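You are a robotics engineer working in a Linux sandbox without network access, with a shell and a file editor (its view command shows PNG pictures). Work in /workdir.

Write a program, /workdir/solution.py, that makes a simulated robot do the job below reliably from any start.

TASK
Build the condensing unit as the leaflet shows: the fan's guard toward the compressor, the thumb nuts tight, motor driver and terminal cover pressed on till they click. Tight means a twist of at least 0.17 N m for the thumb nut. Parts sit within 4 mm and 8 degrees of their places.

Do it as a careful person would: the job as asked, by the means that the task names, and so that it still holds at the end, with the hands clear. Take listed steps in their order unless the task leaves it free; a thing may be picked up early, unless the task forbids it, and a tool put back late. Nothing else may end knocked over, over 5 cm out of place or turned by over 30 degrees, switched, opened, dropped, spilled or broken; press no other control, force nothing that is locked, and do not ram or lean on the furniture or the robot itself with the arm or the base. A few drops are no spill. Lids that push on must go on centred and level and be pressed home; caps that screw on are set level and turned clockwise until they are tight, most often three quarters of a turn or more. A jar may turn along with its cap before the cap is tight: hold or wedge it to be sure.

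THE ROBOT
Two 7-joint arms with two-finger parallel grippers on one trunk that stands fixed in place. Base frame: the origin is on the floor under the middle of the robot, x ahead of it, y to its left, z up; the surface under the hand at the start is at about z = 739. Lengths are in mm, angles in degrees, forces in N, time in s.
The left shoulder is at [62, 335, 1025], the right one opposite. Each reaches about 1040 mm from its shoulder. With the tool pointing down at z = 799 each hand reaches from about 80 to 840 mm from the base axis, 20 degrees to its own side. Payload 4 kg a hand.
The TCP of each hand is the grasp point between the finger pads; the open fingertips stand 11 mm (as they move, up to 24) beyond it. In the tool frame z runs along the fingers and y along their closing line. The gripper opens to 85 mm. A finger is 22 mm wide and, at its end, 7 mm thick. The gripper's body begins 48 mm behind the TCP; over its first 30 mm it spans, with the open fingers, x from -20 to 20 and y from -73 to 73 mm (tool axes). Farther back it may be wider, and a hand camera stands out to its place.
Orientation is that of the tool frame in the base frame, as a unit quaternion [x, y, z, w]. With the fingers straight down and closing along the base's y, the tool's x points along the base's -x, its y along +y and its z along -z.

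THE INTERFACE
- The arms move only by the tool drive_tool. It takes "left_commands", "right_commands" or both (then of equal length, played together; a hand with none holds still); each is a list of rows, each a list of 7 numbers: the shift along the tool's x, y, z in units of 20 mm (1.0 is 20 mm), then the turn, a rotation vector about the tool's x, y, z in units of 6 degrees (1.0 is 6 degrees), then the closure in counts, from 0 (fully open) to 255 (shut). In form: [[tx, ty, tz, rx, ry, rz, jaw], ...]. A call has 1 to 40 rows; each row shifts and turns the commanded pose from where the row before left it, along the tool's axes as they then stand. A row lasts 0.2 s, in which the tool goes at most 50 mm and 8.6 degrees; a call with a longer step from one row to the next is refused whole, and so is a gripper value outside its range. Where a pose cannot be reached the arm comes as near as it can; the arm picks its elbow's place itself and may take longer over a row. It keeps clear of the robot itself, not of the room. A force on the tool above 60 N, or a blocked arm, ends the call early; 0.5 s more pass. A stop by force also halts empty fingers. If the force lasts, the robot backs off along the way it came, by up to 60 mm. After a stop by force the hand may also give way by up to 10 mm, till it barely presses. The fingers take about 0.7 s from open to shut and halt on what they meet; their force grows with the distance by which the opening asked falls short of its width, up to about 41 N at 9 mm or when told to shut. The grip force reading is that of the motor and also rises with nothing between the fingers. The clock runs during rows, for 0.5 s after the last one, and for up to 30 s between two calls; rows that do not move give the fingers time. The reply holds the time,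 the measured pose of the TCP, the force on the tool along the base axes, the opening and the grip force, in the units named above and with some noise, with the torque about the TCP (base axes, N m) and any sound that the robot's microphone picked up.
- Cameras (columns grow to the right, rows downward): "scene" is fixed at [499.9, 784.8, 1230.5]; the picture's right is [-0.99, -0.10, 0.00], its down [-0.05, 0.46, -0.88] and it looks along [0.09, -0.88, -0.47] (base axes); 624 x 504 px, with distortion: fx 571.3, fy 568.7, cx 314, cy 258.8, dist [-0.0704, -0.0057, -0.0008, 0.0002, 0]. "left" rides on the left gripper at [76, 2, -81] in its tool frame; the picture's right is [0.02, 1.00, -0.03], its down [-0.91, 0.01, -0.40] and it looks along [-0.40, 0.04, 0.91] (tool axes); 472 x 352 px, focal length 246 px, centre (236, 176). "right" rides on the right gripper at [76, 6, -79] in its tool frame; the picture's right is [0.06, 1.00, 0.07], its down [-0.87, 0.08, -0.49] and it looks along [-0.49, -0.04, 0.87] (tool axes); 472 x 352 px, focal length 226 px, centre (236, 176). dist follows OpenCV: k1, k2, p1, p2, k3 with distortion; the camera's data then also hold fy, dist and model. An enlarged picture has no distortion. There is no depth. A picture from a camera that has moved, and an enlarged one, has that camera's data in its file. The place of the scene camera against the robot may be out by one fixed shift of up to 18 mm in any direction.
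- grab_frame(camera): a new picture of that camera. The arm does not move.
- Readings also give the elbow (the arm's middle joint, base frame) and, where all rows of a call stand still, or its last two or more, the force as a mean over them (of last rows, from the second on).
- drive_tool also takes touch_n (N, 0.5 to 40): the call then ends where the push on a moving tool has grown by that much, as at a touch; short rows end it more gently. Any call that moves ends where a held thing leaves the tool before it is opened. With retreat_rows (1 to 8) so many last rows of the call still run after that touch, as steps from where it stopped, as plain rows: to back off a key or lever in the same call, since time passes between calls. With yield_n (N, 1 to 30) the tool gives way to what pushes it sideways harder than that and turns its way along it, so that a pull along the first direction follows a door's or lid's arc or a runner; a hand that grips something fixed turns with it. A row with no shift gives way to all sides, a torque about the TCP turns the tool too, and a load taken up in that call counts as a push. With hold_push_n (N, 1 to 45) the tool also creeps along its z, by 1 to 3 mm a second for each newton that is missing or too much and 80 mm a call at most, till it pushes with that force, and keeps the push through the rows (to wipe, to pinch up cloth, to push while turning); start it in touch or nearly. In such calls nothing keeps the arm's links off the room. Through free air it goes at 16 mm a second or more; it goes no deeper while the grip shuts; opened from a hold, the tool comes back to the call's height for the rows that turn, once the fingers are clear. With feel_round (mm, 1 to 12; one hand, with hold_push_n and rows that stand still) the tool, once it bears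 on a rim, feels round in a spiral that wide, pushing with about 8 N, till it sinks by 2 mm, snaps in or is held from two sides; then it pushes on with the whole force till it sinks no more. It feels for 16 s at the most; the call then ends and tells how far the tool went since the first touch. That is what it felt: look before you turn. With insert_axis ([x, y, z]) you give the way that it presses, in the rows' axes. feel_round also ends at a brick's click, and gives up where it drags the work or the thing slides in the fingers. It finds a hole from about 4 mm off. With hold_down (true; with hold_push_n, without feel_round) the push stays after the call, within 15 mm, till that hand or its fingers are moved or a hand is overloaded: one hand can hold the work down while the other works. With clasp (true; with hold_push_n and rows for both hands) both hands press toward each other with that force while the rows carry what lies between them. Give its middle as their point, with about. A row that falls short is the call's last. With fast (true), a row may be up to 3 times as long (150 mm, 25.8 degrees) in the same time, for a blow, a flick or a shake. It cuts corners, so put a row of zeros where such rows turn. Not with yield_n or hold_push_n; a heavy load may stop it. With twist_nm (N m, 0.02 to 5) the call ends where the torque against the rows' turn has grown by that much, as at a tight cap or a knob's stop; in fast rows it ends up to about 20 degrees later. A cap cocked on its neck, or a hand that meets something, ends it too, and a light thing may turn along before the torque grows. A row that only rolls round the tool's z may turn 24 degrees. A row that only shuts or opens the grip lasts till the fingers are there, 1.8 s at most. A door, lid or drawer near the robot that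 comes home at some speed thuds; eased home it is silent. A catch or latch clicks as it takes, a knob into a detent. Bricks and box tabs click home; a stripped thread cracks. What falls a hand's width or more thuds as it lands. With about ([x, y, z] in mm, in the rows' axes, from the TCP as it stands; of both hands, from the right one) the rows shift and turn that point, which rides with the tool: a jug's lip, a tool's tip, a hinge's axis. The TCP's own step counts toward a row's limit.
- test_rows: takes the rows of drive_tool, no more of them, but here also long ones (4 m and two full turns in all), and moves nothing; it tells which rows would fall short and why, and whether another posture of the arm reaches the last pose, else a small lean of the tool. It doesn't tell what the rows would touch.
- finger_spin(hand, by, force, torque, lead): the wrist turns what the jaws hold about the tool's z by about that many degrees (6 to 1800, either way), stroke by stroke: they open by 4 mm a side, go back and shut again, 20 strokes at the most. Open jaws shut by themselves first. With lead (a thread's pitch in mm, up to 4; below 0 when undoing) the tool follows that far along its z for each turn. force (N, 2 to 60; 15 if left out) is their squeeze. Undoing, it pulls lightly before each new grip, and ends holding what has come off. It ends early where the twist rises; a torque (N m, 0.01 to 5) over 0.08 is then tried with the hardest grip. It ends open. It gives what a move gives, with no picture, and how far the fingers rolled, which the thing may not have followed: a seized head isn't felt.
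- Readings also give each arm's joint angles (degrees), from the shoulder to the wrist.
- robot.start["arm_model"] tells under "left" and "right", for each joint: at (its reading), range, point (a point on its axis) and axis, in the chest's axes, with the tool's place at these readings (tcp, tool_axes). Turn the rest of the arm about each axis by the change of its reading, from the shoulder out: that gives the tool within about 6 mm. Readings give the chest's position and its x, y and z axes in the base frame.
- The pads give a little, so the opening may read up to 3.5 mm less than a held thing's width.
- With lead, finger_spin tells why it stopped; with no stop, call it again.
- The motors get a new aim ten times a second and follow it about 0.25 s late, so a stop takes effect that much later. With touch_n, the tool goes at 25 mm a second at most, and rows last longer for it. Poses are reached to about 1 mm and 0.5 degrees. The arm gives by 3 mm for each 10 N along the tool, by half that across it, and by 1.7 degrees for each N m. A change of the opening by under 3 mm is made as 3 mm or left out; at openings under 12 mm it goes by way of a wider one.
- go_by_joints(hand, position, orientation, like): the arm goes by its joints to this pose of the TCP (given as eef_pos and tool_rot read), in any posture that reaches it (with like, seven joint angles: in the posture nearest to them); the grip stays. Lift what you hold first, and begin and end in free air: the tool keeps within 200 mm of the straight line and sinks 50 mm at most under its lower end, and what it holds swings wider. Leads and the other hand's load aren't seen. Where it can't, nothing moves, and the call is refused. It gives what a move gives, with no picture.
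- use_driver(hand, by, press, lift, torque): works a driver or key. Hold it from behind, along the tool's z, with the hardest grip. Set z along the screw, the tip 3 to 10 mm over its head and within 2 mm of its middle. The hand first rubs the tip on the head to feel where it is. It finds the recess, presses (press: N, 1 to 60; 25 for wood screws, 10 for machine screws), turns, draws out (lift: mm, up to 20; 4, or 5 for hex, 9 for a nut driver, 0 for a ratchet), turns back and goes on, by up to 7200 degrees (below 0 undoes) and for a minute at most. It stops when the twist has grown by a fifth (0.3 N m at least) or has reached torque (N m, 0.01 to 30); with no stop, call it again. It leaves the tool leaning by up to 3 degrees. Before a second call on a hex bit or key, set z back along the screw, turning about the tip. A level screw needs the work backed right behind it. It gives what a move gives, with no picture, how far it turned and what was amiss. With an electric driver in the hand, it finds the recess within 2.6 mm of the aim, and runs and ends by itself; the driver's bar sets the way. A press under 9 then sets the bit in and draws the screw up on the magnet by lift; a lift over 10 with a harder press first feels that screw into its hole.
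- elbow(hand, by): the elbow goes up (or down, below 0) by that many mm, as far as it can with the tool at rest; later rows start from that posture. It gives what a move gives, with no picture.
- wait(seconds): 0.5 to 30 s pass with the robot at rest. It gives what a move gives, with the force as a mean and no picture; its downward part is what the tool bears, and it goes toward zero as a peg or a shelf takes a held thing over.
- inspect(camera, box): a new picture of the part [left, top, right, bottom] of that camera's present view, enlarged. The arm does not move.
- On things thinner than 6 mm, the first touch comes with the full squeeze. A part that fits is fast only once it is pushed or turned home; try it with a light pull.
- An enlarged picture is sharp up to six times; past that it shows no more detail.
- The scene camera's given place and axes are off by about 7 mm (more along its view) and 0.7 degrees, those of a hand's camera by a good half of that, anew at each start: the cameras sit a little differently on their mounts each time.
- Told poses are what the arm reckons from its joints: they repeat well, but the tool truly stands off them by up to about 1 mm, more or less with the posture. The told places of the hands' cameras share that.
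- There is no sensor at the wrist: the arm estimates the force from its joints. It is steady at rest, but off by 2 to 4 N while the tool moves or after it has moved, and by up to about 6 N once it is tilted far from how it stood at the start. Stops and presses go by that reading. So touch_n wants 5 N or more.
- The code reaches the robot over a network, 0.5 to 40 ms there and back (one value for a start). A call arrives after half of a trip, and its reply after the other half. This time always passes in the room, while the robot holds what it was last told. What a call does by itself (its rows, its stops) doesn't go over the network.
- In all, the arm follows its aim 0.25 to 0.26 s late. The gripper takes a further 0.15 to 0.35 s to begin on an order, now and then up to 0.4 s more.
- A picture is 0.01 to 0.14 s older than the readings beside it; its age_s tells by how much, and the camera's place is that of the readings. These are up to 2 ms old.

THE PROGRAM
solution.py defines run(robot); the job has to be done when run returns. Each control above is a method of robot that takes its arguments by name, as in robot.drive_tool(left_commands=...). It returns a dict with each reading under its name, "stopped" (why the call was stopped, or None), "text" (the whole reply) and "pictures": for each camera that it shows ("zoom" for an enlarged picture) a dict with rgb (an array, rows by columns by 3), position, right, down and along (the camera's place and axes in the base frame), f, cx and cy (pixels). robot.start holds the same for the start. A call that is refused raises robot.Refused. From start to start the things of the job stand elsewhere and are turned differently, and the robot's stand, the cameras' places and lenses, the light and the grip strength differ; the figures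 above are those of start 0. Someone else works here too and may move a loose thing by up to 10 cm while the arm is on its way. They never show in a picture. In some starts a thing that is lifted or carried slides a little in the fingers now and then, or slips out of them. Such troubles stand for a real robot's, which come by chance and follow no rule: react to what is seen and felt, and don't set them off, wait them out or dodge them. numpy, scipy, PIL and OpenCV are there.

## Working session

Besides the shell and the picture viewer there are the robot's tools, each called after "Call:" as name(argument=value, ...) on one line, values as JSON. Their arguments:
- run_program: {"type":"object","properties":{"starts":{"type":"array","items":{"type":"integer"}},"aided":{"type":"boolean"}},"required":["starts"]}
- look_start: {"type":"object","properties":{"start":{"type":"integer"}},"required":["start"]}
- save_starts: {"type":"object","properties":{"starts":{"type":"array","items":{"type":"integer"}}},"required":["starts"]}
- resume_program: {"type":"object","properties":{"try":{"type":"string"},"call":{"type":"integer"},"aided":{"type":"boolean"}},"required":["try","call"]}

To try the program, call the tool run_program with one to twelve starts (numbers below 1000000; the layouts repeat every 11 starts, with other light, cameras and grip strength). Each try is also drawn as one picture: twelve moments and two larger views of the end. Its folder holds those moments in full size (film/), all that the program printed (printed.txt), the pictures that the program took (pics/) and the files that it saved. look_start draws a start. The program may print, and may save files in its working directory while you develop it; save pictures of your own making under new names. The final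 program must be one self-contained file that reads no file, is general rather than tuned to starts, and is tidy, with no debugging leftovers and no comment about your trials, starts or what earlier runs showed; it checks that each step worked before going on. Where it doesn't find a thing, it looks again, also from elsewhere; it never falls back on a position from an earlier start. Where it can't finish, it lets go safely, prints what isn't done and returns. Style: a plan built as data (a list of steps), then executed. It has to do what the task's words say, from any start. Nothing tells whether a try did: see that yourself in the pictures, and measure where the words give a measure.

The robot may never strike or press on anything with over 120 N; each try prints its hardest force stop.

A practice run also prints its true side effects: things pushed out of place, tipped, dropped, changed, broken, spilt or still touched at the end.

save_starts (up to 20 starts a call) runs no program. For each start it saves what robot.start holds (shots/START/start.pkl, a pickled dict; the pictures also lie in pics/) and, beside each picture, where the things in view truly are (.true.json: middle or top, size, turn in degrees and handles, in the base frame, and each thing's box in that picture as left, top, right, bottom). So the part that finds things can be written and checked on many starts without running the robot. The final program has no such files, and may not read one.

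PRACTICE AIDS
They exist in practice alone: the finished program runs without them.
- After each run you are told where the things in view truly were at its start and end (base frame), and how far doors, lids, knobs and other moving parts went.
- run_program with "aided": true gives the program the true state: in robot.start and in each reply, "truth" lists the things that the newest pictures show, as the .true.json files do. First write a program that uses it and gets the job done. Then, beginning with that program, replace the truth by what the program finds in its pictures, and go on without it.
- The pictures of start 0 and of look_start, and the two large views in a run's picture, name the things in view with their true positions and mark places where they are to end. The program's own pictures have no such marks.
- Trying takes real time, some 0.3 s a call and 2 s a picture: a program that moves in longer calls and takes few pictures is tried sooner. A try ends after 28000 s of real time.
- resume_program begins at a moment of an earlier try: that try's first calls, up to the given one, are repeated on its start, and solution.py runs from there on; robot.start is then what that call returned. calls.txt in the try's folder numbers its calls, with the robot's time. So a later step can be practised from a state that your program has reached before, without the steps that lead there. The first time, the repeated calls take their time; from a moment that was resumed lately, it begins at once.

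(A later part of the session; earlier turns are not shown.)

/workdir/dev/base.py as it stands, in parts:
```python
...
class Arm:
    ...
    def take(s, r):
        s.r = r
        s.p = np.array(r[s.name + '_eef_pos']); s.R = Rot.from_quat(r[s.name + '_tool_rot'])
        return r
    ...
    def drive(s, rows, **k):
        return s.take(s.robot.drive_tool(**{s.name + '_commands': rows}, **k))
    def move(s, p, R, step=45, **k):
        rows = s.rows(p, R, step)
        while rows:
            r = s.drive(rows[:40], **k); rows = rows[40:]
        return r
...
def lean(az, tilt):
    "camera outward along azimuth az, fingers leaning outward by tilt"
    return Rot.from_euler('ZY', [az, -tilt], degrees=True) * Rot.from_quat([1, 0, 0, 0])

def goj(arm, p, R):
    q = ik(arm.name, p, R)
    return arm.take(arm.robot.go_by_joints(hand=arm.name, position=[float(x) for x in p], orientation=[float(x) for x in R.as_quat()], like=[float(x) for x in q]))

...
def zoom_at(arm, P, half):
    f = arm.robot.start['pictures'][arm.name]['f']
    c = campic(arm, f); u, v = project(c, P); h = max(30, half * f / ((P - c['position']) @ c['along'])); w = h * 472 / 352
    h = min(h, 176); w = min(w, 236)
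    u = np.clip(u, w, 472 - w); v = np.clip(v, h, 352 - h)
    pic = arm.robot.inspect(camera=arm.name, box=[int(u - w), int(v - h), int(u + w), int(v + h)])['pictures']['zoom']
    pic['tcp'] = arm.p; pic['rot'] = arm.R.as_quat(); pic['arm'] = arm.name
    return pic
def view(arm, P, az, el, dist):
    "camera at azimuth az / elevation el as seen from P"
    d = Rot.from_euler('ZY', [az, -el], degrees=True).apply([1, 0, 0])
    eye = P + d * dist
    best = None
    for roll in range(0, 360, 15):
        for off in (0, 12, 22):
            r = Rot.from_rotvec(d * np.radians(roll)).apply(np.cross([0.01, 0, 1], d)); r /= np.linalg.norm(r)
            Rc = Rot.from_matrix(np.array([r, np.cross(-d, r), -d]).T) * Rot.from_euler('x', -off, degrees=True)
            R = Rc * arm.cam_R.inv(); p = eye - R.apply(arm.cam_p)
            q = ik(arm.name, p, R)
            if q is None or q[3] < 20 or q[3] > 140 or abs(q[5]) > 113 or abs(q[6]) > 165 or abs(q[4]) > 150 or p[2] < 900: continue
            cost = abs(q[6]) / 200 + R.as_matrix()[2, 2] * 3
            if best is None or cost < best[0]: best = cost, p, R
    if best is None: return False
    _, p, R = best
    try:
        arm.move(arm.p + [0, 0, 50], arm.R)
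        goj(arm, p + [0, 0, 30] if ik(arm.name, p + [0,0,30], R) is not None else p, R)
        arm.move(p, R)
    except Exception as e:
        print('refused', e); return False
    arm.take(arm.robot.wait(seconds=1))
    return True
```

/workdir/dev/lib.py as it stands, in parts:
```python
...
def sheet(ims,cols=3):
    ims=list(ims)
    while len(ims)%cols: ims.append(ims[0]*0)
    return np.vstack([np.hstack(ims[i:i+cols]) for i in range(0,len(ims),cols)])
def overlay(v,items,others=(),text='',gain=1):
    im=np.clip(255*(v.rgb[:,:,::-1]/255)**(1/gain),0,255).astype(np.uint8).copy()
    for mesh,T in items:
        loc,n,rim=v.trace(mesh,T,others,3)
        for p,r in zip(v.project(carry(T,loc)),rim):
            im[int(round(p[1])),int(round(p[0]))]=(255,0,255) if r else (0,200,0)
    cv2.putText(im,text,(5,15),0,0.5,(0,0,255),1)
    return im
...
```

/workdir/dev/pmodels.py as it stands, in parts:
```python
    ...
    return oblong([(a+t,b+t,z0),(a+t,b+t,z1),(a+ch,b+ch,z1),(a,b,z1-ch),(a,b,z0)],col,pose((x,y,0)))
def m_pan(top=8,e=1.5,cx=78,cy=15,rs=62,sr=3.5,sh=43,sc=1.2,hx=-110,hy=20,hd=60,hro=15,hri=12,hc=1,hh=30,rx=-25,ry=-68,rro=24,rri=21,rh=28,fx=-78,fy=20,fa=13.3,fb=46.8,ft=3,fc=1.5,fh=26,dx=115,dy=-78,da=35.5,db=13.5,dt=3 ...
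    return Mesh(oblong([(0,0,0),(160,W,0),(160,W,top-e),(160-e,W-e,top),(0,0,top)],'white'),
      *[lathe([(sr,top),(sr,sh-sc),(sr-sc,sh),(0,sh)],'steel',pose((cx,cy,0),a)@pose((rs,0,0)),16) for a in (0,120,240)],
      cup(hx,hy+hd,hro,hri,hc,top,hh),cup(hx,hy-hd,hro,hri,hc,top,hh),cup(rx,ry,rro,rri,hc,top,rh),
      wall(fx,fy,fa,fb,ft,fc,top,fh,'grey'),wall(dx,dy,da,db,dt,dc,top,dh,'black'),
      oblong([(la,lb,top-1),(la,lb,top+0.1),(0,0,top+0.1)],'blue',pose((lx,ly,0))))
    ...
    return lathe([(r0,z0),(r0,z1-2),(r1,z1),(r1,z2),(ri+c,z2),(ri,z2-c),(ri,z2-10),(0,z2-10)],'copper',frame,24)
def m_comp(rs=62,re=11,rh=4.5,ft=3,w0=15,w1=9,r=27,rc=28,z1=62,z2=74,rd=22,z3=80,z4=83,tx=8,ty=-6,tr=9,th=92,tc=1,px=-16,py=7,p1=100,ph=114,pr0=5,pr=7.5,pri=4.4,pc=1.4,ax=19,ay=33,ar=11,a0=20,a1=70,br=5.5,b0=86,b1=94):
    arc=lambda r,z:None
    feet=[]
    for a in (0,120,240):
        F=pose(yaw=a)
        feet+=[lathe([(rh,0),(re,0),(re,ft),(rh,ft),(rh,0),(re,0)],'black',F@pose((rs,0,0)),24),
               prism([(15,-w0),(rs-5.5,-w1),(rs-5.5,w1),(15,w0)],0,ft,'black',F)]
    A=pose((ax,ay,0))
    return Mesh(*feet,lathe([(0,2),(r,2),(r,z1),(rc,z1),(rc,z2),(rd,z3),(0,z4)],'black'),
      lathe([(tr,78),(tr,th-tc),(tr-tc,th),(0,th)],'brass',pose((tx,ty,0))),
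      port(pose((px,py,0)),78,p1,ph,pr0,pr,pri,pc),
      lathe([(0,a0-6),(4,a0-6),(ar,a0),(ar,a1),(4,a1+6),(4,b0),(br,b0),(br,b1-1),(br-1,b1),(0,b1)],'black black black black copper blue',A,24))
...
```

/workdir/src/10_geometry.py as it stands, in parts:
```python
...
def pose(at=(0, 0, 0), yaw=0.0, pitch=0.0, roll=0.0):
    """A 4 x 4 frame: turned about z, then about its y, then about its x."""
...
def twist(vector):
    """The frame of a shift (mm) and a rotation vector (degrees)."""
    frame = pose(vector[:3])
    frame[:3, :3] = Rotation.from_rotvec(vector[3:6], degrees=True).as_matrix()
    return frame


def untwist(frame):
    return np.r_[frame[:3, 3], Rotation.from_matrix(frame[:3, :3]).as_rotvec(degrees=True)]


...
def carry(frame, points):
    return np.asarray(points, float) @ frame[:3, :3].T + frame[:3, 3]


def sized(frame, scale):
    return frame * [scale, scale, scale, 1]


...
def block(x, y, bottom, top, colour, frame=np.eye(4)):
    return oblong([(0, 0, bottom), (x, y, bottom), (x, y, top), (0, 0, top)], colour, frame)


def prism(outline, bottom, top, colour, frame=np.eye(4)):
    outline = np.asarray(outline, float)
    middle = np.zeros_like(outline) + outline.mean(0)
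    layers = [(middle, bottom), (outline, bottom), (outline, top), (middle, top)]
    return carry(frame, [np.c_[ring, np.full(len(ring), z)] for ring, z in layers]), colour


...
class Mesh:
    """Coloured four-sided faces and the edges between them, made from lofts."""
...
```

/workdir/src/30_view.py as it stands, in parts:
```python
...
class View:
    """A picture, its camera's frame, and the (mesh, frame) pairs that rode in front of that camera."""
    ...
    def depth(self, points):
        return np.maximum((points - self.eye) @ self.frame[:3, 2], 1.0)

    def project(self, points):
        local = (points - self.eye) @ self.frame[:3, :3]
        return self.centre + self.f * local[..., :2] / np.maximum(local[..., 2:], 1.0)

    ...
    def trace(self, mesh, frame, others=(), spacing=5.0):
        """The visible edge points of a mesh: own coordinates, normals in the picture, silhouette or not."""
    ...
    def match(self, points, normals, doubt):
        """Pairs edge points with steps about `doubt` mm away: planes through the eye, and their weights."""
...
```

View /workdir/view/a.png

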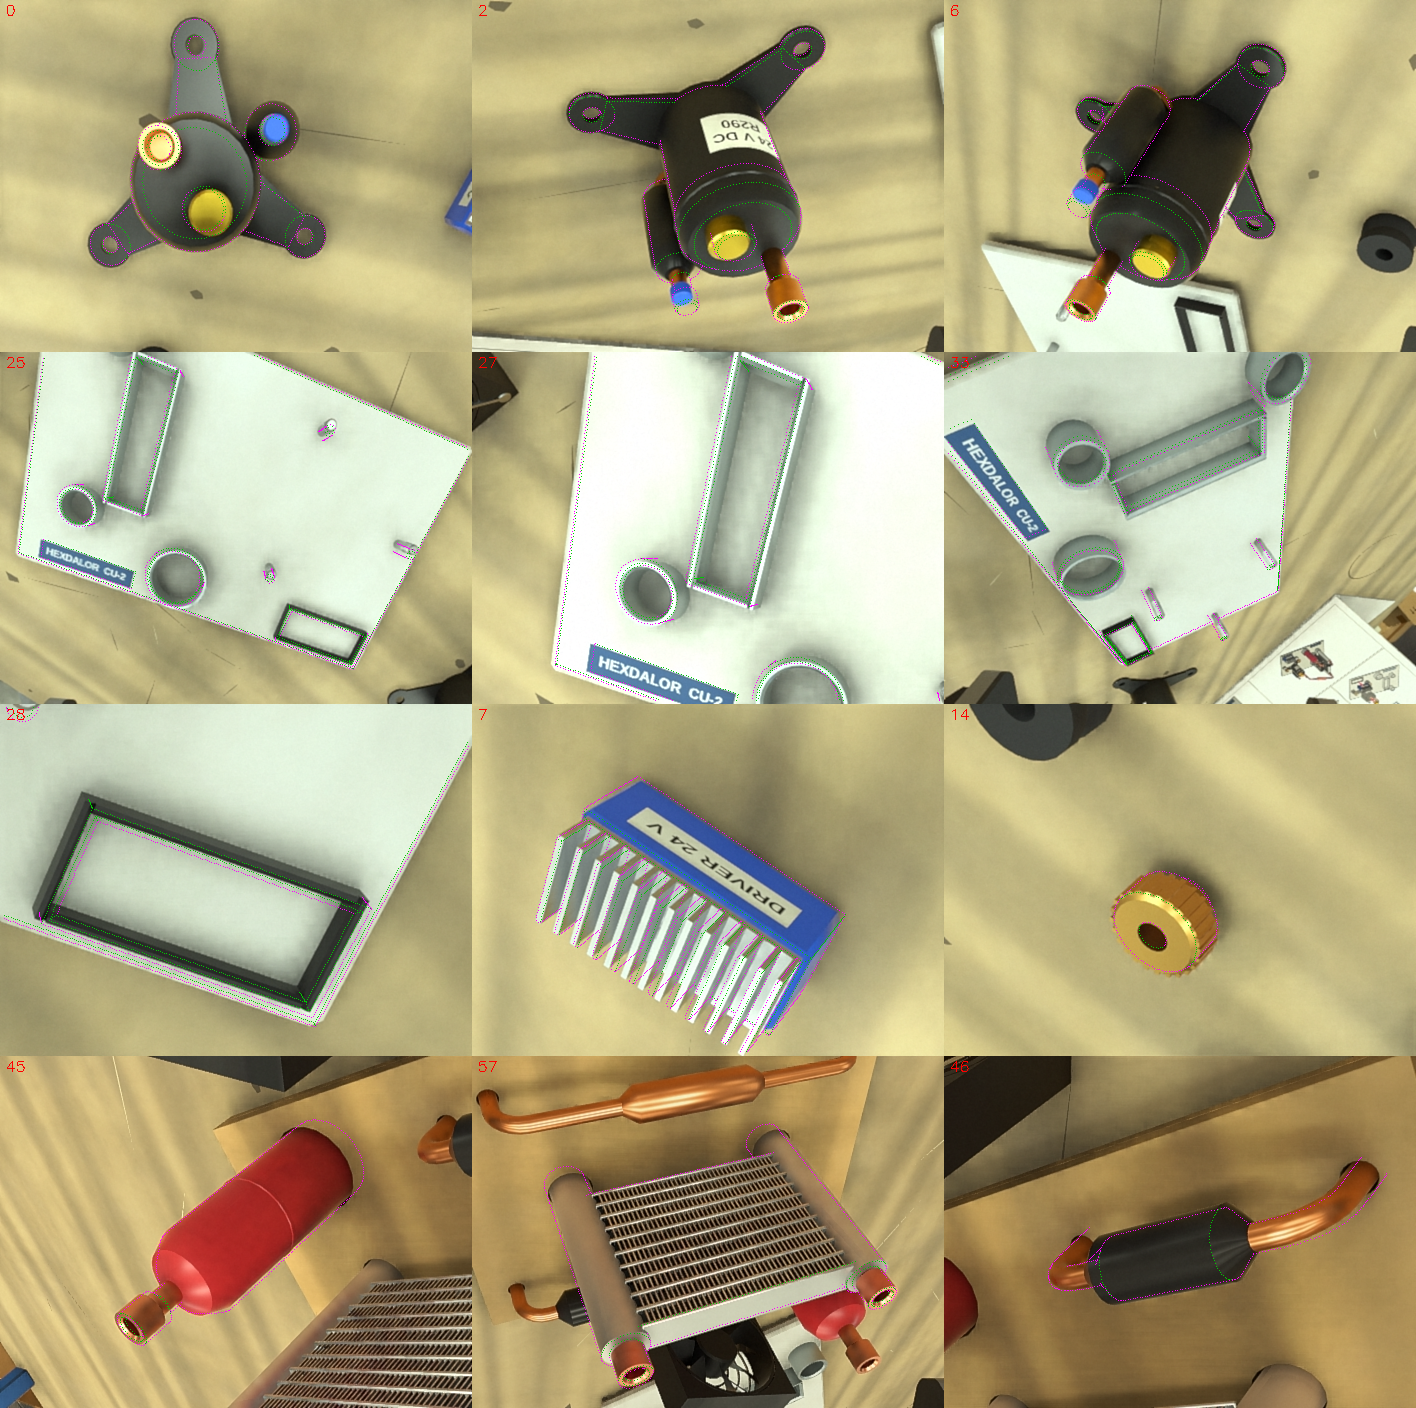

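```bash
cd /workdir; sed -i 's/or p\[2\] < 900: continue/or p[2] < floor: continue/; s/def view(arm, P, az, el, dist):/def view(arm, P, az, el, dist, floor=900):/' dev/base.py; cat dev/base.py > solution.py; cat >> solution.py <<'E'

def jaw(arm, j):
    arm.jaw = j
    r = arm.drive([[0]*6+[j]]*3)
    return r[arm.name + '_finger_gap']

def run(robot):
    L, R = Arm(robot, 'left'), Arm(robot, 'right')
    goj(L, [500, 400, 1050], lean(0, 20)); goj(R, [500, -400, 1050], lean(0, 20))
    out = []; fing = []; grip = []
    Z = 738.8; s = .9406
    def pp(x, y, z): return np.array([742, -101, Z]) + Rot.from_euler('z', -80, degrees=True).apply([x*s, y*s, z*s])
    for arm, y in ((L, 520), (R, -640)):
        arm.move([600, y, 950], lean(0, 10))
        for j in (0, 60, 120, 180, 220, 255, 220, 180, 120, 60, 0):
            g = jaw(arm, j); print(arm.name, j, g, arm.r[arm.name + '_finger_force'])
            for side, half in ((-1, 25), (1, 25), (0, 55)):
                pic = zoom_at(arm, arm.p + arm.R.apply([0, side * (g / 2 + 4), -3]), half); pic['tag'] = ('fing', g, side); fing.append(pic)
        arm.move([500, np.sign(y) * 400, 1050], lean(0, 20))
    for Rr in (lean(90, 0), lean(0, 0)):
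        goj(R, [520, -150, 1000], Rr)
        ok = view(L, np.array([520, -150, 1060.]), 90, 3, 330)
        for j in (0, 120, 180, 255):
            g = jaw(R, j); L.take(R.r)
            for dz, h in ((30, 60), (130, 170)):
                pic = zoom_at(L, R.p + [0, 0, dz], h); pic['tag'] = ('grip', g, dz); pic['other'] = (R.p, R.R.as_quat()); grip.append(pic)
    jaw(R, 0)
    goj(L, [450, 450, 1050], lean(0, 20))
    jobs = [(R, [('comp', [696, -388, 830], 40), ('comp', [700, -375, 760], 65)], [(0, 88), (170, 55), (120, 35), (215, 30), (60, 65)], 230, 900),
            (R, [('driver', [707, -522, 765], 40)], [(0, 88), (170, 55), (250, 50), (215, 30)], 230, 860),
            (R, [('nut', [481, -259, 746], 15), ('cover', [498, -304, 747], 15), ('mount', [553, -300, 746], 15)], [(0, 88), (160, 20), (100, 25), (215, 50), (20, 60)], 200, 800),
            (R, [('pan', pp(80, 0, 20), 80), ('pan', pp(140, 15, 25), 28), ('pan', pp(47, 68, 25), 28), ('pan', pp(47, -39, 25), 28), ('pan', pp(115, -78, 10), 40), ('pan', pp(-25, -68, 15), 32)], [(200, 85), (170, 50), (120, 55), (235, 55)], 230, 860),
            (L, [('pan', pp(-90, 0, 20), 80), ('pan', pp(-110, 80, 25), 28), ('pan', pp(-110, -40, 25), 28), ('pan', pp(-78, 20, 25), 50), ('pan', pp(-25, -68, 15), 32), ('pan', pp(0, 0, 15), 140)], [(160, 85), (170, 50), (135, 60), (235, 55)], 230, 860),
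            (L, [('cond', [633, 255, 855], 22), ('cond', [745, 255, 855], 22), ('rec', [751, 195, 845], 30), ('fan', [699, 115, 795], 55)], [(0, 88), (160, 40), (100, 45), (230, 45)], 220, 900),
            (L, [('liq', [636, 195, 765], 45)], [(0, 88), (215, 35), (235, 55), (180, 60)], 250, 890),
            (L, [('dis', [691, 315, 765], 75), ('dis', [620, 315, 765], 35), ('dis', [760, 315, 765], 35)], [(90, 80), (90, 25), (130, 45), (80, 50)], 250, 830)]
    for k, (arm, things, dirs, dist, floor) in enumerate(jobs):
        if k == 4: goj(R, [450, -500, 1050], lean(0, 20))
        for az, el in dirs:
            arm.move([arm.p[0]-40, arm.p[1], max(arm.p[2], 960)], arm.R)
            if view(arm, np.array(things[0][1], float), az, el, dist, floor):
                for n, P, h in things:
                    pic = zoom_at(arm, np.array(P, float), h); pic['tag'] = (n, az, el); out.append(pic)
            else: print('no view', things[0][0], az, el)
        pickle.dump((out, fing, grip), open('views.pkl', 'wb'))
    L.move(L.p + [0, 0, 100], L.R)
    goj(L, [450, 450, 1050], lean(0, 20))
    # is the pan loose?
    P = pp(-25, -68, 8)
    jaw(R, 255)
    goj(R, P + [0, 0, 150], lean(20, 0)); R.move(P + [0, 0, 32], lean(20, 0))
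    print(R.move(P + [-25, 0, 32], lean(20, 0), step=2, touch_n=25)['text'])
    R.move(R.p + [3, 0, 0], R.R)
    R.move(R.p + [0, 0, 100], R.R)
E
```

```text
(no output)
```

Call:
run_program(starts=[0], aided=true)

```text
start 0: the program ran to its end; ended at 429 s after 418 calls; force stops 0; side effects: none; picture: runs/006_start0/film.png
truly, at the start (base frame, mm): compressor mount middle [553.0, -300.0, 746.0], turned -79.0 degrees; compressor mount middle [604.0, -345.0, 746.0], turned -85.0 degrees; compressor mount middle [514.0, -421.0, 746.0], turned -91.0 degrees; small compressor middle [696.0, -388.0, 792.0], turned -118.0 degrees; guarded fan middle [699.0, 115.0, 782.0], turned -120.0 degrees; finned condenser middle [689.0, 255.0, 806.0], turned 88.0 degrees; small receiver middle [751.0, 195.0, 806.0], turned -68.0 degrees; discharge pipe middle [691.0, 315.0, 764.0], turned 178.0 degrees; liquid pipe middle [636.0, 195.0, 765.0], turned 178.0 degrees; thumb nut middle [481.0, -259.0, 746.0], turned -94.0 degrees; thumb nut middle [607.0, -547.0, 746.0], turned -70.0 degrees; thumb nut middle [555.0, -381.0, 746.0], turned -90.0 degrees; terminal cover middle [498.0, -304.0, 747.0], turned -121.0 degrees; motor driver middle [707.0, -522.0, 762.0], turned -25.0 degrees; base pan middle [742.0, -101.0, 759.0], turned -80.0 degrees; leaflet middle [931.0, -515.0, 863.0], turned -123.0 degrees
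truly, at the end (base frame, mm): compressor mount middle [553.0, -300.0, 746.0], turned -79.0 degrees; compressor mount middle [604.0, -345.0, 746.0], turned -85.0 degrees; compressor mount middle [514.0, -421.0, 746.0], turned -91.0 degrees; small compressor middle [696.0, -388.0, 792.0], turned -118.0 degrees; guarded fan middle [699.0, 115.0, 782.0], turned -120.0 degrees; finned condenser middle [689.0, 255.0, 806.0], turned 88.0 degrees; small receiver middle [751.0, 195.0, 806.0], turned -68.0 degrees; discharge pipe middle [691.0, 315.0, 764.0], turned 178.0 degrees; liquid pipe middle [636.0, 195.0, 765.0], turned 178.0 degrees; thumb nut middle [481.0, -259.0, 746.0], turned -94.0 degrees; thumb nut middle [607.0, -547.0, 746.0], turned -70.0 degrees; thumb nut middle [555.0, -381.0, 746.0], turned -90.0 degrees; terminal cover middle [498.0, -304.0, 747.0], turned -121.0 degrees; motor driver middle [707.0, -522.0, 762.0], turned -25.0 degrees; base pan middle [728.0, -99.0, 759.0], turned -80.0 degrees; parts board middle [689.0, 251.0, 746.0], turned -92.0 degrees
left 0 85.2 0.1
left 60 65.2 0.1
left 120 45.2 0.1
left 180 25.2 0.0
left 220 11.2 0.0
left 255 0.0 30.5
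left 220 12.0 0.0
left 180 24.8 0.1
left 120 44.8 0.2
left 60 64.8 0.0
left 0 84.8 0.0
right 0 85.2 0.2
right 60 65.2 0.0
right 120 45.2 0.1
right 180 25.2 0.0
right 220 11.2 0.0
right 255 0.0 31.3
right 220 12.0 0.1
right 180 24.8 0.0
right 120 44.8 0.1
right 60 64.8 0.0
right 0 84.8 0.1
t: 427.4
left_eef_pos: [450.5, 450.1, 1049.9]
left_tool_rot: [0.985, 0.001, 0.172, 0.001]
left_ft_force: [0.2, 0.5, -0.5]
left_wrist_torque: [0.04, 0.33, -0.11]
left_finger_gap: 84.8
left_finger_force: 0.0
left_joint angles: [-25.1, 1.9, -2.0, 107.5, -9.7, 52.7, 27.7]
left_elbow: [70.0, 341.1, 1445.0]
right_eef_pos: [655.0, -90.7, 781.5]
right_tool_rot: [0.985, 0.172, 0.008, 0.002]
right_ft_force: [7.5, -2.5, -0.8]
right_wrist_torque: [0.11, -0.14, -0.15]
right_finger_gap: 0.0
right_finger_force: 33.2
right_joint angles: [22.3, 59.0, 0.7, 59.7, -0.2, 60.5, -2.0]
right_elbow: [396.2, -197.9, 1242.1]
right joints allow a turn about the tool's z of: [200.0, -200.0]
chest position: [0.0, -0.1, 1024.8]
chest axes: [[1.0, 0.0, -0.0001], [0.0, 1.0, 0.0], [0.0001, 0.0, 1.0]]
```

```bash
cd /workdir; cat > dev/t.py <<'E'
exec(open('/workdir/dev/lib.py').read())
out,fing,grip=pickle.load(open('runs/006_start0/views.pkl','rb'))
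C=pickle.load(open('dev/C0.pkl','rb'))
print(len(out),len(fing),len(grip))
def T_of(p,q):
    T=pose(p); T[:3,:3]=Rotation.from_quat(q).as_matrix(); return T
ims=[]
for i in [0,2,6,1,8,9]:
    p=grip[i]; v=View(p,C['left']); T=T_of(*p['other']); im=overlay(v,[],text=str(p['tag']),gain=1.8)
    st=20 if p['tag'][2]==30 else 50
    ax=1 if i>=8 else 0
    for a in range(-200,201,st):
        for z in range(-400,41,st):
            P=[0,0,z]; P[ax]=a; u=v.project(carry(T,P)); cv2.circle(im,(int(u[0]+.5),int(u[1]+.5)),2 if a or z else 4,(0,255,255),-1)
    ims.append(im)
for i in [10,14]:
    p=grip[i]; v=View(p,C['left']); T=T_of(*p['other']); im=overlay(v,[],text=str(p['tag']),gain=1.8)
    for a in range(-200,201,20):
        for z in range(-400,41,20):
            u=v.project(carry(T,[0,a,z])); cv2.circle(im,(int(u[0]+.5),int(u[1]+.5)),2 if a or z else 4,(0,255,255),-1)
    ims.append(im)
ims=[ims[k] for k in (0,3,5,4,6,7)]
for i in [0,1,11]:
    ims.append(overlay(View(fing[i]),[],text=str(fing[i]['tag']),gain=1.8))
cv2.imwrite('view/a.png',sheet(ims))
E
python3 dev/t.py
```

```text
109 66 16
```

View /workdir/view/a.png

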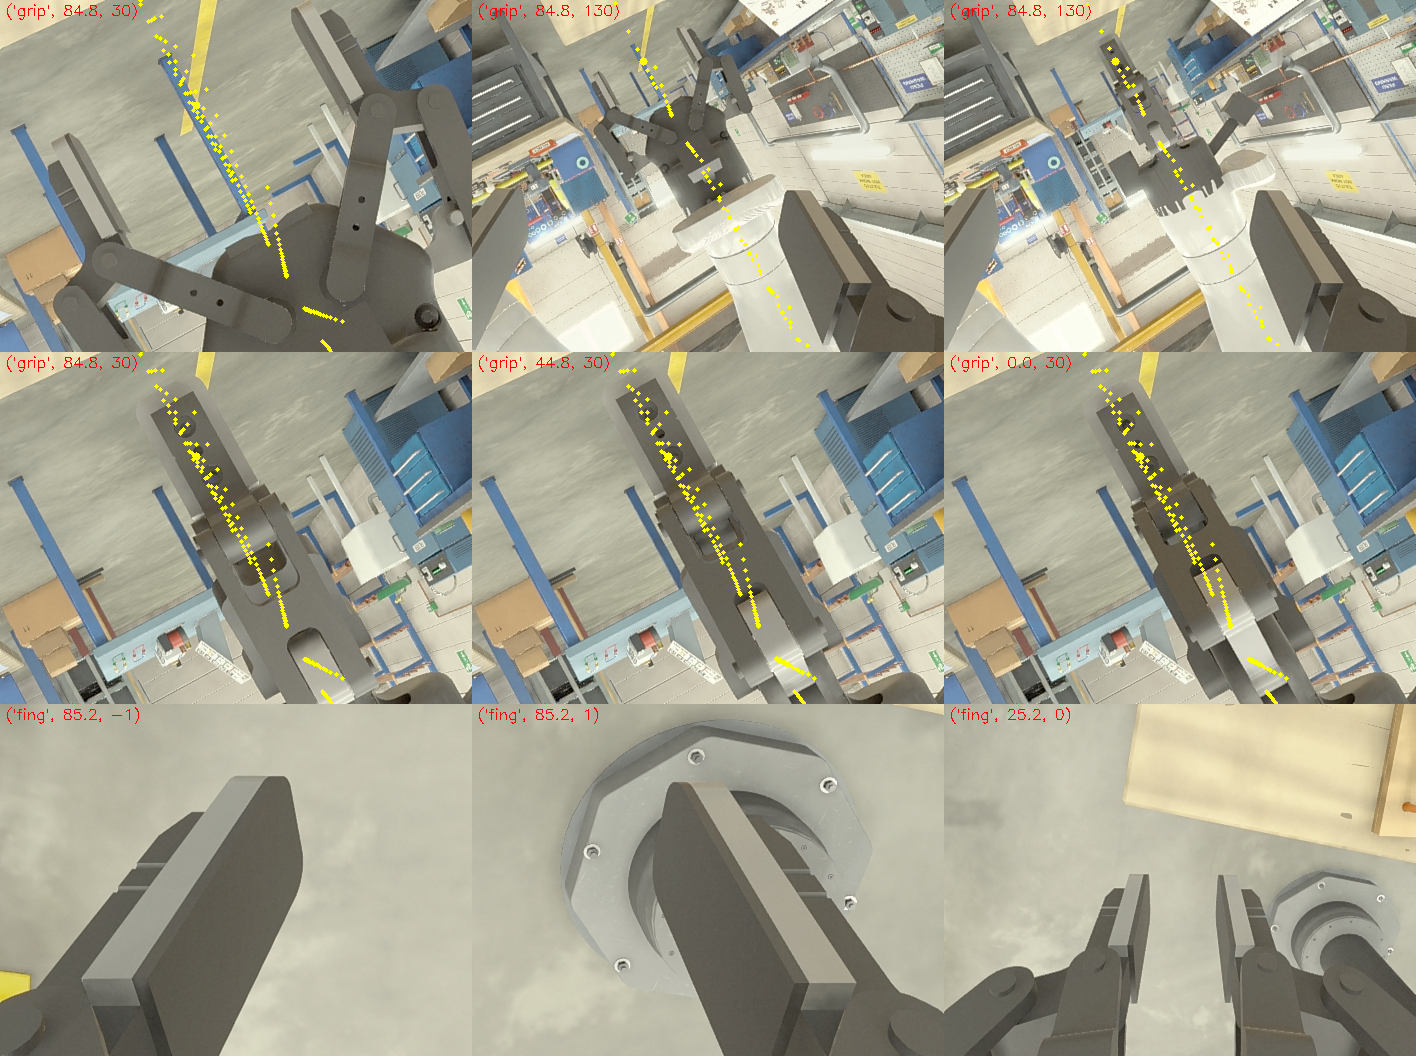

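```bash
cd /workdir; cat >> dev/lib.py <<'E'
def T_of(p,q):
    T=pose(p); T[:3,:3]=Rotation.from_quat(q).as_matrix(); return T
def rectify(v,T,ua,va,ur,vr,k,st=10,off=(0,0,0),gain=1.):
    U,W=np.meshgrid(np.arange(ur[0],ur[1],1/k),np.arange(vr[0],vr[1],np.sign(vr[1]-vr[0])/k))
    P=np.zeros(U.shape+(3,))+off; P[...,ua]=U; P[...,va]=W
    im=cv2.remap(v.rgb,v.project(carry(T,P)).astype(np.float32),None,cv2.INTER_CUBIC)
    im=(255*(np.clip(im[:,:,::-1],0,255)/255)**(1/gain)).astype(np.uint8).copy()
    for a in range(-400,400,st):
        for b in range(-400,400,st):
            x,y=int(round((a-ur[0])*k)),int(round((b-vr[0])*k*np.sign(vr[1]-vr[0])))
            cv2.circle(im,(x,y),1,(0,255,255) if a and b else (0,0,255),-1)
        if a%(2*st)==0:
            cv2.putText(im,str(a),(int((a-ur[0])*k)-8,10),0,.35,(255,0,0)); cv2.putText(im,str(a),(0,int((a-vr[0])*k*np.sign(vr[1]-vr[0]))+3),0,.35,(255,0,0))
    return im
E
cat > dev/t.py <<'E'
exec(open('/workdir/dev/lib.py').read())
out,fing,grip=pickle.load(open('runs/006_start0/views.pkl','rb'))
C=pickle.load(open('dev/C0.pkl','rb'))
ims=[]
for i,ax in [(1,1),(5,1),(9,0)]:
    p=grip[i]; ims.append(rectify(View(p,C['left']),T_of(*p['other']),ax,2,(-120,120),(-220,40),2,20,gain=1.8))
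for i,ax,off in [(0,1,(11,0,0)),(4,1,(11,0,0)),(12,0,(0,-25,0))]:
    p=grip[i]; ims.append(rectify(View(p,C['left']),T_of(*p['other']),ax,2,(-80,80),(-90,40),3,10,off,gain=1.8))
cv2.imwrite('view/a.png',sheet(ims))
E
python3 dev/t.py
```

```text
(no output)
```

View /workdir/view/a.png

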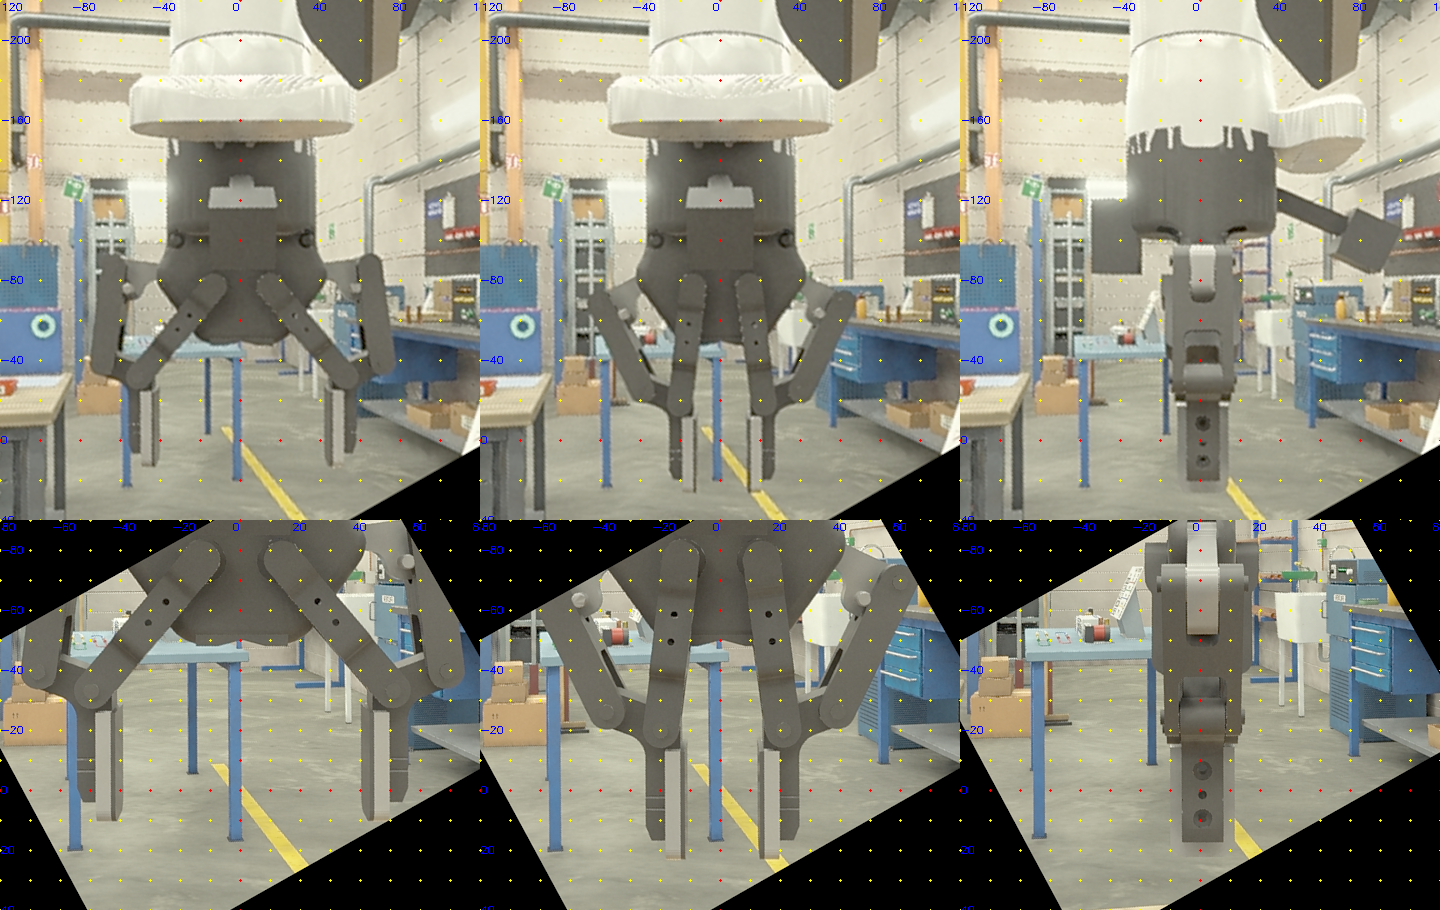

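```bash
cd /workdir; cat >> dev/pmodels.py <<'E'
def tipz(gap,t0=11): return t0+np.sqrt(57.5**2-(gap/2-5.5)**2)-44.0
def m_fing(gap,t0=11,L=37.5,w=11,y0=0,y1=1.2,y2=6.5,cr=5.5,ins=1.0,bw=7,by=13,bz=6):
    tip=tipz(gap,t0); lofts=[]
    def ring(ins,y):
        a=np.radians(np.linspace(0,90,5))
        half=[(w-ins,tip-L+ins)]+[(w-cr+(cr-ins)*np.cos(t),tip-cr+(cr-ins)*np.sin(t)) for t in a]
        pts=half+[(-x,z) for x,z in half[::-1]]
        return np.array([(x,-(gap/2+y),z) for x,z in pts])
    for yaw in (0,180):
        a,b,c=ring(ins,y0),ring(0,y1),ring(0,y2)
        lofts.append((carry(pose(yaw=yaw),[a*0+a.mean(0),a,b,c,c*0+c.mean(0)]),'black'))
    return Mesh(*lofts)
def m_hand(gap,pads=True):
    tip=tipz(gap); h=gap/2; L=[]
    for yaw in (0,180):
        F=pose(yaw=yaw)
        if pads: L.append(block(11.5,4,tip-38,tip+.6,'black',F@pose((0,h+3.3,0))))
        L.append(block(8,4,tip-45,tip-5,'black',F@pose((0,h+10.6,0))))
        L.append(prism([(h+1,tip-40),(5,-85),(75,-90),(h+33,tip-46),(h+10,tip-37)],-16,16,'black',F@pose(yaw=90,roll=90)))
    return Mesh(*L)
E
sed -i 's/def m_pan(top=8,/def m_pan(top=6,/; s/b0=86,b1=94/b0=80,b1=87/; s/a1=70/a1=66/' dev/pmodels.py
cat > dev/ba.py <<'E'
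exec(open('/workdir/dev/cal0.py').read().split('if __name__')[0])
import scipy.sparse as sp
out,fing,grip=pickle.load(open('runs/006_start0/views.pkl','rb'))
V=V+out
names=list(T)
def defaults(n): return {k:p.default for k,p in inspect.signature(globals()['m_'+n]).parameters.items() if k!='gap'}
if os.path.exists('dev/ba.pkl'):
    S=pickle.load(open('dev/ba.pkl','rb'))
else:
    S=dict(C=pickle.load(open('dev/C0.pkl','rb')),T=T,s=s,K={},D={})
for n in names+['fing']:
    S['D'][n]={k:S['D'].get(n,{}).get(k,v) for k,v in defaults(n).items()}
key=lambda p:(p['arm'],tuple(np.round(p['tcp'])))
def mk(p):
    v=View(p,S['C'][p['arm']]); H=T_of(p['tcp'],p['rot']); k=S['K'].get(key(p),np.zeros(6)) if p['tag'][0]!='fing' else np.zeros(6)
    E=pose(p['tcp'])@twist(k)@pose(-p['tcp']); v.frame=E@v.frame
    v.covers=[(m_hand(85) if p['tag'][0]!='fing' else m_hand(p['tag'][1],False),E@H)]
    return v
def meshes(): return {n:globals()['m_'+n](**S['D'][n]) for n in names}
def others(n,M):
    o=[(M[k],sized(S['T'][k],S['s'])) for k in names if k!=n]
    return o+[(Mesh(block(90,120,-6,9,'wood')),sized(S['T']['cond'],S['s']))]
FIX={'pan':['W'],'comp':['rs'],'cond':['d','h'],'rec':['h']}
def step(doubt,free=True):
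    idx={}
    def ix(k): return idx.setdefault(k,len(idx))
    blocks=[]; M=meshes(); dM={}
    for n in names:
        dM[n]={k:(globals()['m_'+n](**{**S['D'][n],k:v+.01}).edges-M[n].edges)/.01 for k,v in S['D'][n].items() if k not in FIX.get(n,[]) and free}
    stats={}
    for p in V+[f for f in fing if f['tag'][1]>20 and f['tag'][2]!=0]:
        n=p['tag'][0].rstrip('ABC'); v=mk(p)
        if n=='fing':
            g=p['tag'][1]; m=m_fing(g,**S['D'][n]); F=T_of(p['tcp'],p['rot']); o=[]
            dd={k:(m_fing(g,**{**S['D'][n],k:x+.01}).edges-m.edges)/.01 for k,x in S['D'][n].items()}
        else: m=M[n]; F=sized(S['T'][n],S['s']); o=others(n,M); dd=dM[n]
        loc,nr,rim=v.trace(m,F,o,4)
        if len(loc)<5: continue
        e,sh=v.traced; P=carry(F,loc); N,tr=v.match(P,nr,doubt)
        r=((P-v.eye)*N).sum(1); sig=np.hypot(.5*v.depth(P)/v.f,.08); c=np.maximum(sig*1.5,doubt/2)
        w=np.sqrt(tr*np.where(rim,1,.5)/(1+(r/c)**2)**2)/sig*.3
        stats.setdefault(n,[]).append(np.median(np.abs(r[tr>.3])) if (tr>.3).any() else 0)
        cols=[];J=[]
        Rc=v.frame[:3,:3]
        A=-np.c_[N@Rc,np.radians(np.cross(P-v.eye,N)@Rc)]
        cols+=[ix(('C',p['arm'],i)) for i in range(6)]; J.append(A)
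        if n!='fing':
            cols+=[ix(('K',key(p),i)) for i in range(6)]; J.append(-np.c_[N,np.radians(np.cross(P-p['tcp'],N))])
            d=P-F[:3,3]
            cols+=[ix(('T',n,0)),ix(('T',n,1)),ix(('T',n,2)) if n in('cond','rec') else ix(('Z',)),ix(('T',n,5)),ix(('s',))]; J.append(np.c_[N,np.radians(np.cross(d,N)[:,2]),(d*N).sum(1)/100])
        else:
            cols+=[ix(('F',p['arm'],i)) for i in range(6)]; J.append(np.c_[N@F[:3,:3],np.radians(np.cross(P-F[:3,3],N)@F[:3,:3])])
        for k,de in dd.items():
            dl=de[e,0]+(de[e,1]-de[e,0])*sh[:,None]; cols.append(ix(('D',n,k))); J.append(((dl@F[:3,:3].T)*N).sum(1)[:,None])
        J=np.hstack(J)*w[:,None]; blocks.append((cols,J.T@J,J.T@(r*w)))
    H=np.zeros((len(idx),)*2); g=np.zeros(len(idx))
    for c,h,b in blocks: H[np.ix_(c,c)]+=h; g[c]+=b
    for k,i in idx.items():
        if k[0]=='K':
            sg=.4 if k[2]<3 else .08; H[i,i]+=1/sg**2; g[i]+=S['K'].get(k[1],np.zeros(6))[k[2]]/sg**2
        elif k[0]=='F': H[i,i]+=1/.3**2
        else: H[i,i]+=1/1.0**2
    x=-np.linalg.solve(H,g)
    for k,i in idx.items():
        if k[0]=='K': S['K'].setdefault(k[1],np.zeros(6))[k[2]]+=x[i]
        elif k[0]=='C': S['C'][k[1]]=S['C'][k[1]]@twist(np.eye(6)[k[2]]*x[i])
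        elif k[0]=='T':
            if k[2]==5: S['T'][k[1]]=S['T'][k[1]]@pose(yaw=x[i])
            else: S['T'][k[1]][k[2],3]+=x[i]
        elif k[0]=='Z':
            for n in names:
                if n not in('cond','rec'): S['T'][n][2,3]+=x[i]
        elif k[0]=='s': S['s']*=1+x[i]/100
        elif k[0]=='D': S['D'][k[1]][k[2]]+=x[i]
    print(doubt,{n:round(float(np.mean(v)),2) for n,v in stats.items()},[x[[idx['F',a,i] for i in range(6)]] for a in('left','right')],flush=True)
if __name__=='__main__':
    for d in map(float,sys.argv[1:]): step(d)
    pickle.dump(S,open('dev/ba.pkl','wb'))
    print('s',S['s'],{a:untwist(c) for a,c in S['C'].items()},'K rms',np.sqrt(np.mean(np.square(list(S['K'].values())),0)))
    for n in S['D']: print(n,untwist(S['T'][n])[[0,1,2,5]] if n in names else '',' '.join(f'{k}={v:.2f}' for k,v in S['D'][n].items()))
E
time python3 dev/ba.py 2 2 1.5 1.5 1 1 .7 .7 .5 .5 .3 .3 | tail -17
```

```text
0.5 {'comp': 0.11, 'driver': 0.33, 'mount': 0.02, 'nut': 0.05, 'cover': 0.03, 'pan': 0.26, 'fan': 0.03, 'rec': 0.05, 'liq': 0.04, 'cond': 0.09, 'dis': 0.06, 'fing': 0.13} [array([ 0.04,  0.1 ,  0.15,  0.  , -0.04,  0.02]), array([-0.25,  0.03, -0.12, -0.  ,  0.  , -0.07])]
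0.5 {'comp': 0.1, 'driver': 0.33, 'mount': 0.02, 'nut': 0.05, 'cover': 0.02, 'pan': 0.24, 'fan': 0.03, 'rec': 0.05, 'liq': 0.04, 'cond': 0.09, 'dis': 0.05, 'fing': 0.12} [array([-0.02,  0.11,  0.19,  0.  ,  0.01,  0.03]), array([-0.32,  0.03, -0.18,  0.  , -0.06, -0.08])]
0.3 {'comp': 0.1, 'driver': 0.28, 'mount': 0.02, 'nut': 0.05, 'cover': 0.02, 'pan': 0.21, 'fan': 0.03, 'rec': 0.05, 'liq': 0.04, 'cond': 0.08, 'dis': 0.05, 'fing': 0.13} [array([-0.03,  0.1 ,  0.18, -0.01,  0.01,  0.03]), array([-0.3 ,  0.02, -0.18,  0.  , -0.04, -0.06])]
0.3 {'comp': 0.09, 'driver': 0.28, 'mount': 0.02, 'nut': 0.05, 'cover': 0.02, 'pan': 0.2, 'fan': 0.03, 'rec': 0.05, 'liq': 0.04, 'cond': 0.08, 'dis': 0.05, 'fing': 0.13} [array([-0.03,  0.11,  0.19, -0.  ,  0.02,  0.03]), array([-0.29,  0.02, -0.18, -0.  , -0.04, -0.06])]
s 0.9414500614875662 {'left': array([-0.82, -0.99,  3.31,  0.13,  0.01, -0.49]), 'right': array([ 3.17, -4.76, -2.47,  0.69,  0.13,  0.21])} K rms [0.28 0.18 0.25 0.04 0.05 0.03]
comp [ 702.52 -374.74  738.88 -117.49] rs=62.00 re=11.74 rh=4.44 ft=3.13 w0=19.14 w1=10.14 r=27.85 rc=28.41 z1=67.58 z2=72.66 rd=24.95 z3=81.42 z4=83.00 tx=11.00 ty=-5.98 tr=9.08 th=90.42 tc=-0.01 px=-15.98 py=8.02 p1=101.40 ph=113.33 pr0=4.87 pr=7.66 pri=4.52 pc=1.18 ax=20.03 ay=34.60 ar=11.35 a0=23.31 a1=65.26 br=4.99 b0=81.14 b1=87.60
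driver [ 707.6  -522.16  738.88  -24.85] a=34.32 b=12.13 h=33.38 c=0.00 fa=33.10 fb=12.13 H=49.40
mount [ 553.07 -299.89  738.88    0.16] r=13.93 h=15.87 ri=4.47 w=12.44 a=4.92
nut [ 555.38 -380.36  738.88   -0.21] r=11.14 h=15.91 ri=4.01 rt=10.48 c=4.48 b=4.68
cover [ 497.9  -303.75  738.88    1.1 ] r=12.64 h=16.89 c=-0.01
pan [ 741.88 -101.1   738.88  -79.53] top=9.07 e=-0.01 cx=77.54 cy=17.05 rs=61.71 sr=3.19 sh=42.20 sc=-0.03 hx=-108.94 hy=20.07 hd=59.71 hro=14.11 hri=12.13 hc=0.00 hh=29.83 rx=-22.98 ry=-68.03 rro=22.38 rri=21.94 rh=29.73 fx=-76.13 fy=18.68 fa=13.41 fb=47.08 ft=1.57 fc=1.54 fh=27.45 dx=113.86 dy=-77.81 da=37.41 db=15.39 dt=-0.01 dc=0.00 dh=17.29 lx=-100.81 ly=-86.68 la=39.45 lb=7.92 W=100.00
fan [ 699.73  114.8   738.88 -119.71] a=12.48 b=45.92 h=91.85
rec [752.15 194.94 744.49   0.71] r=19.90 z1=89.01 r2=15.95 z2=99.94 z3=106.05 p1=117.95 h=130.00 pr0=4.92 pr=7.58 pri=4.47 pc=1.26
cond [690.   255.28 744.5   88.19] d=60.00 r=11.02 z1=116.00 h=130.00 pr=7.59 pri=4.51 pc=1.24 a=8.90 b0=24.57 b1=113.55
liq [636.4  194.81 744.52 178.18] d=91.49 za=33.98 zb=33.91 rad=16.54 r=3.93 m=-0.03 l=20.00 c=6.86 R=10.82
dis [691.98 315.56 744.52 178.19] d=179.14 za=34.00 zb=33.81 rad=16.26 r=3.94 m=-0.03 l=28.00 c=6.94 R=8.86
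fing  t0=12.04 L=37.48 w=10.98 y0=0.12 y1=2.07 y2=6.74 cr=4.88 ins=0.00 bw=7.00 by=13.00 bz=6.00
real	0m25.524s
user	0m43.622s
sys	0m0.310s
```

```bash
cd /workdir; cat > dev/t.py <<'E'
exec(open('/workdir/dev/ba.py').read().rsplit('if __name__',1)[0])
I=[i for i,p in enumerate(V) if p['tag'][0]=='pan' and i>60]
print([(i,V[i]['tag'][1:]) for i in I[::6]])
M=meshes()
sel=[I[k] for k in (4,7,10,11,25,26,27,32,33)]
cv2.imwrite('view/a.png',sheet([overlay(mk(V[i]),[],text=str(i),gain=1.8 if i in (I[4],I[10]) else .7) for i in sel]))
E
python3 dev/t.py
```

```text
[(90, (200, 85)), (96, (170, 50)), (102, (120, 55)), (108, (235, 55)), (114, (160, 85)), (120, (170, 50)), (126, (135, 60)), (132, (235, 55))]
```

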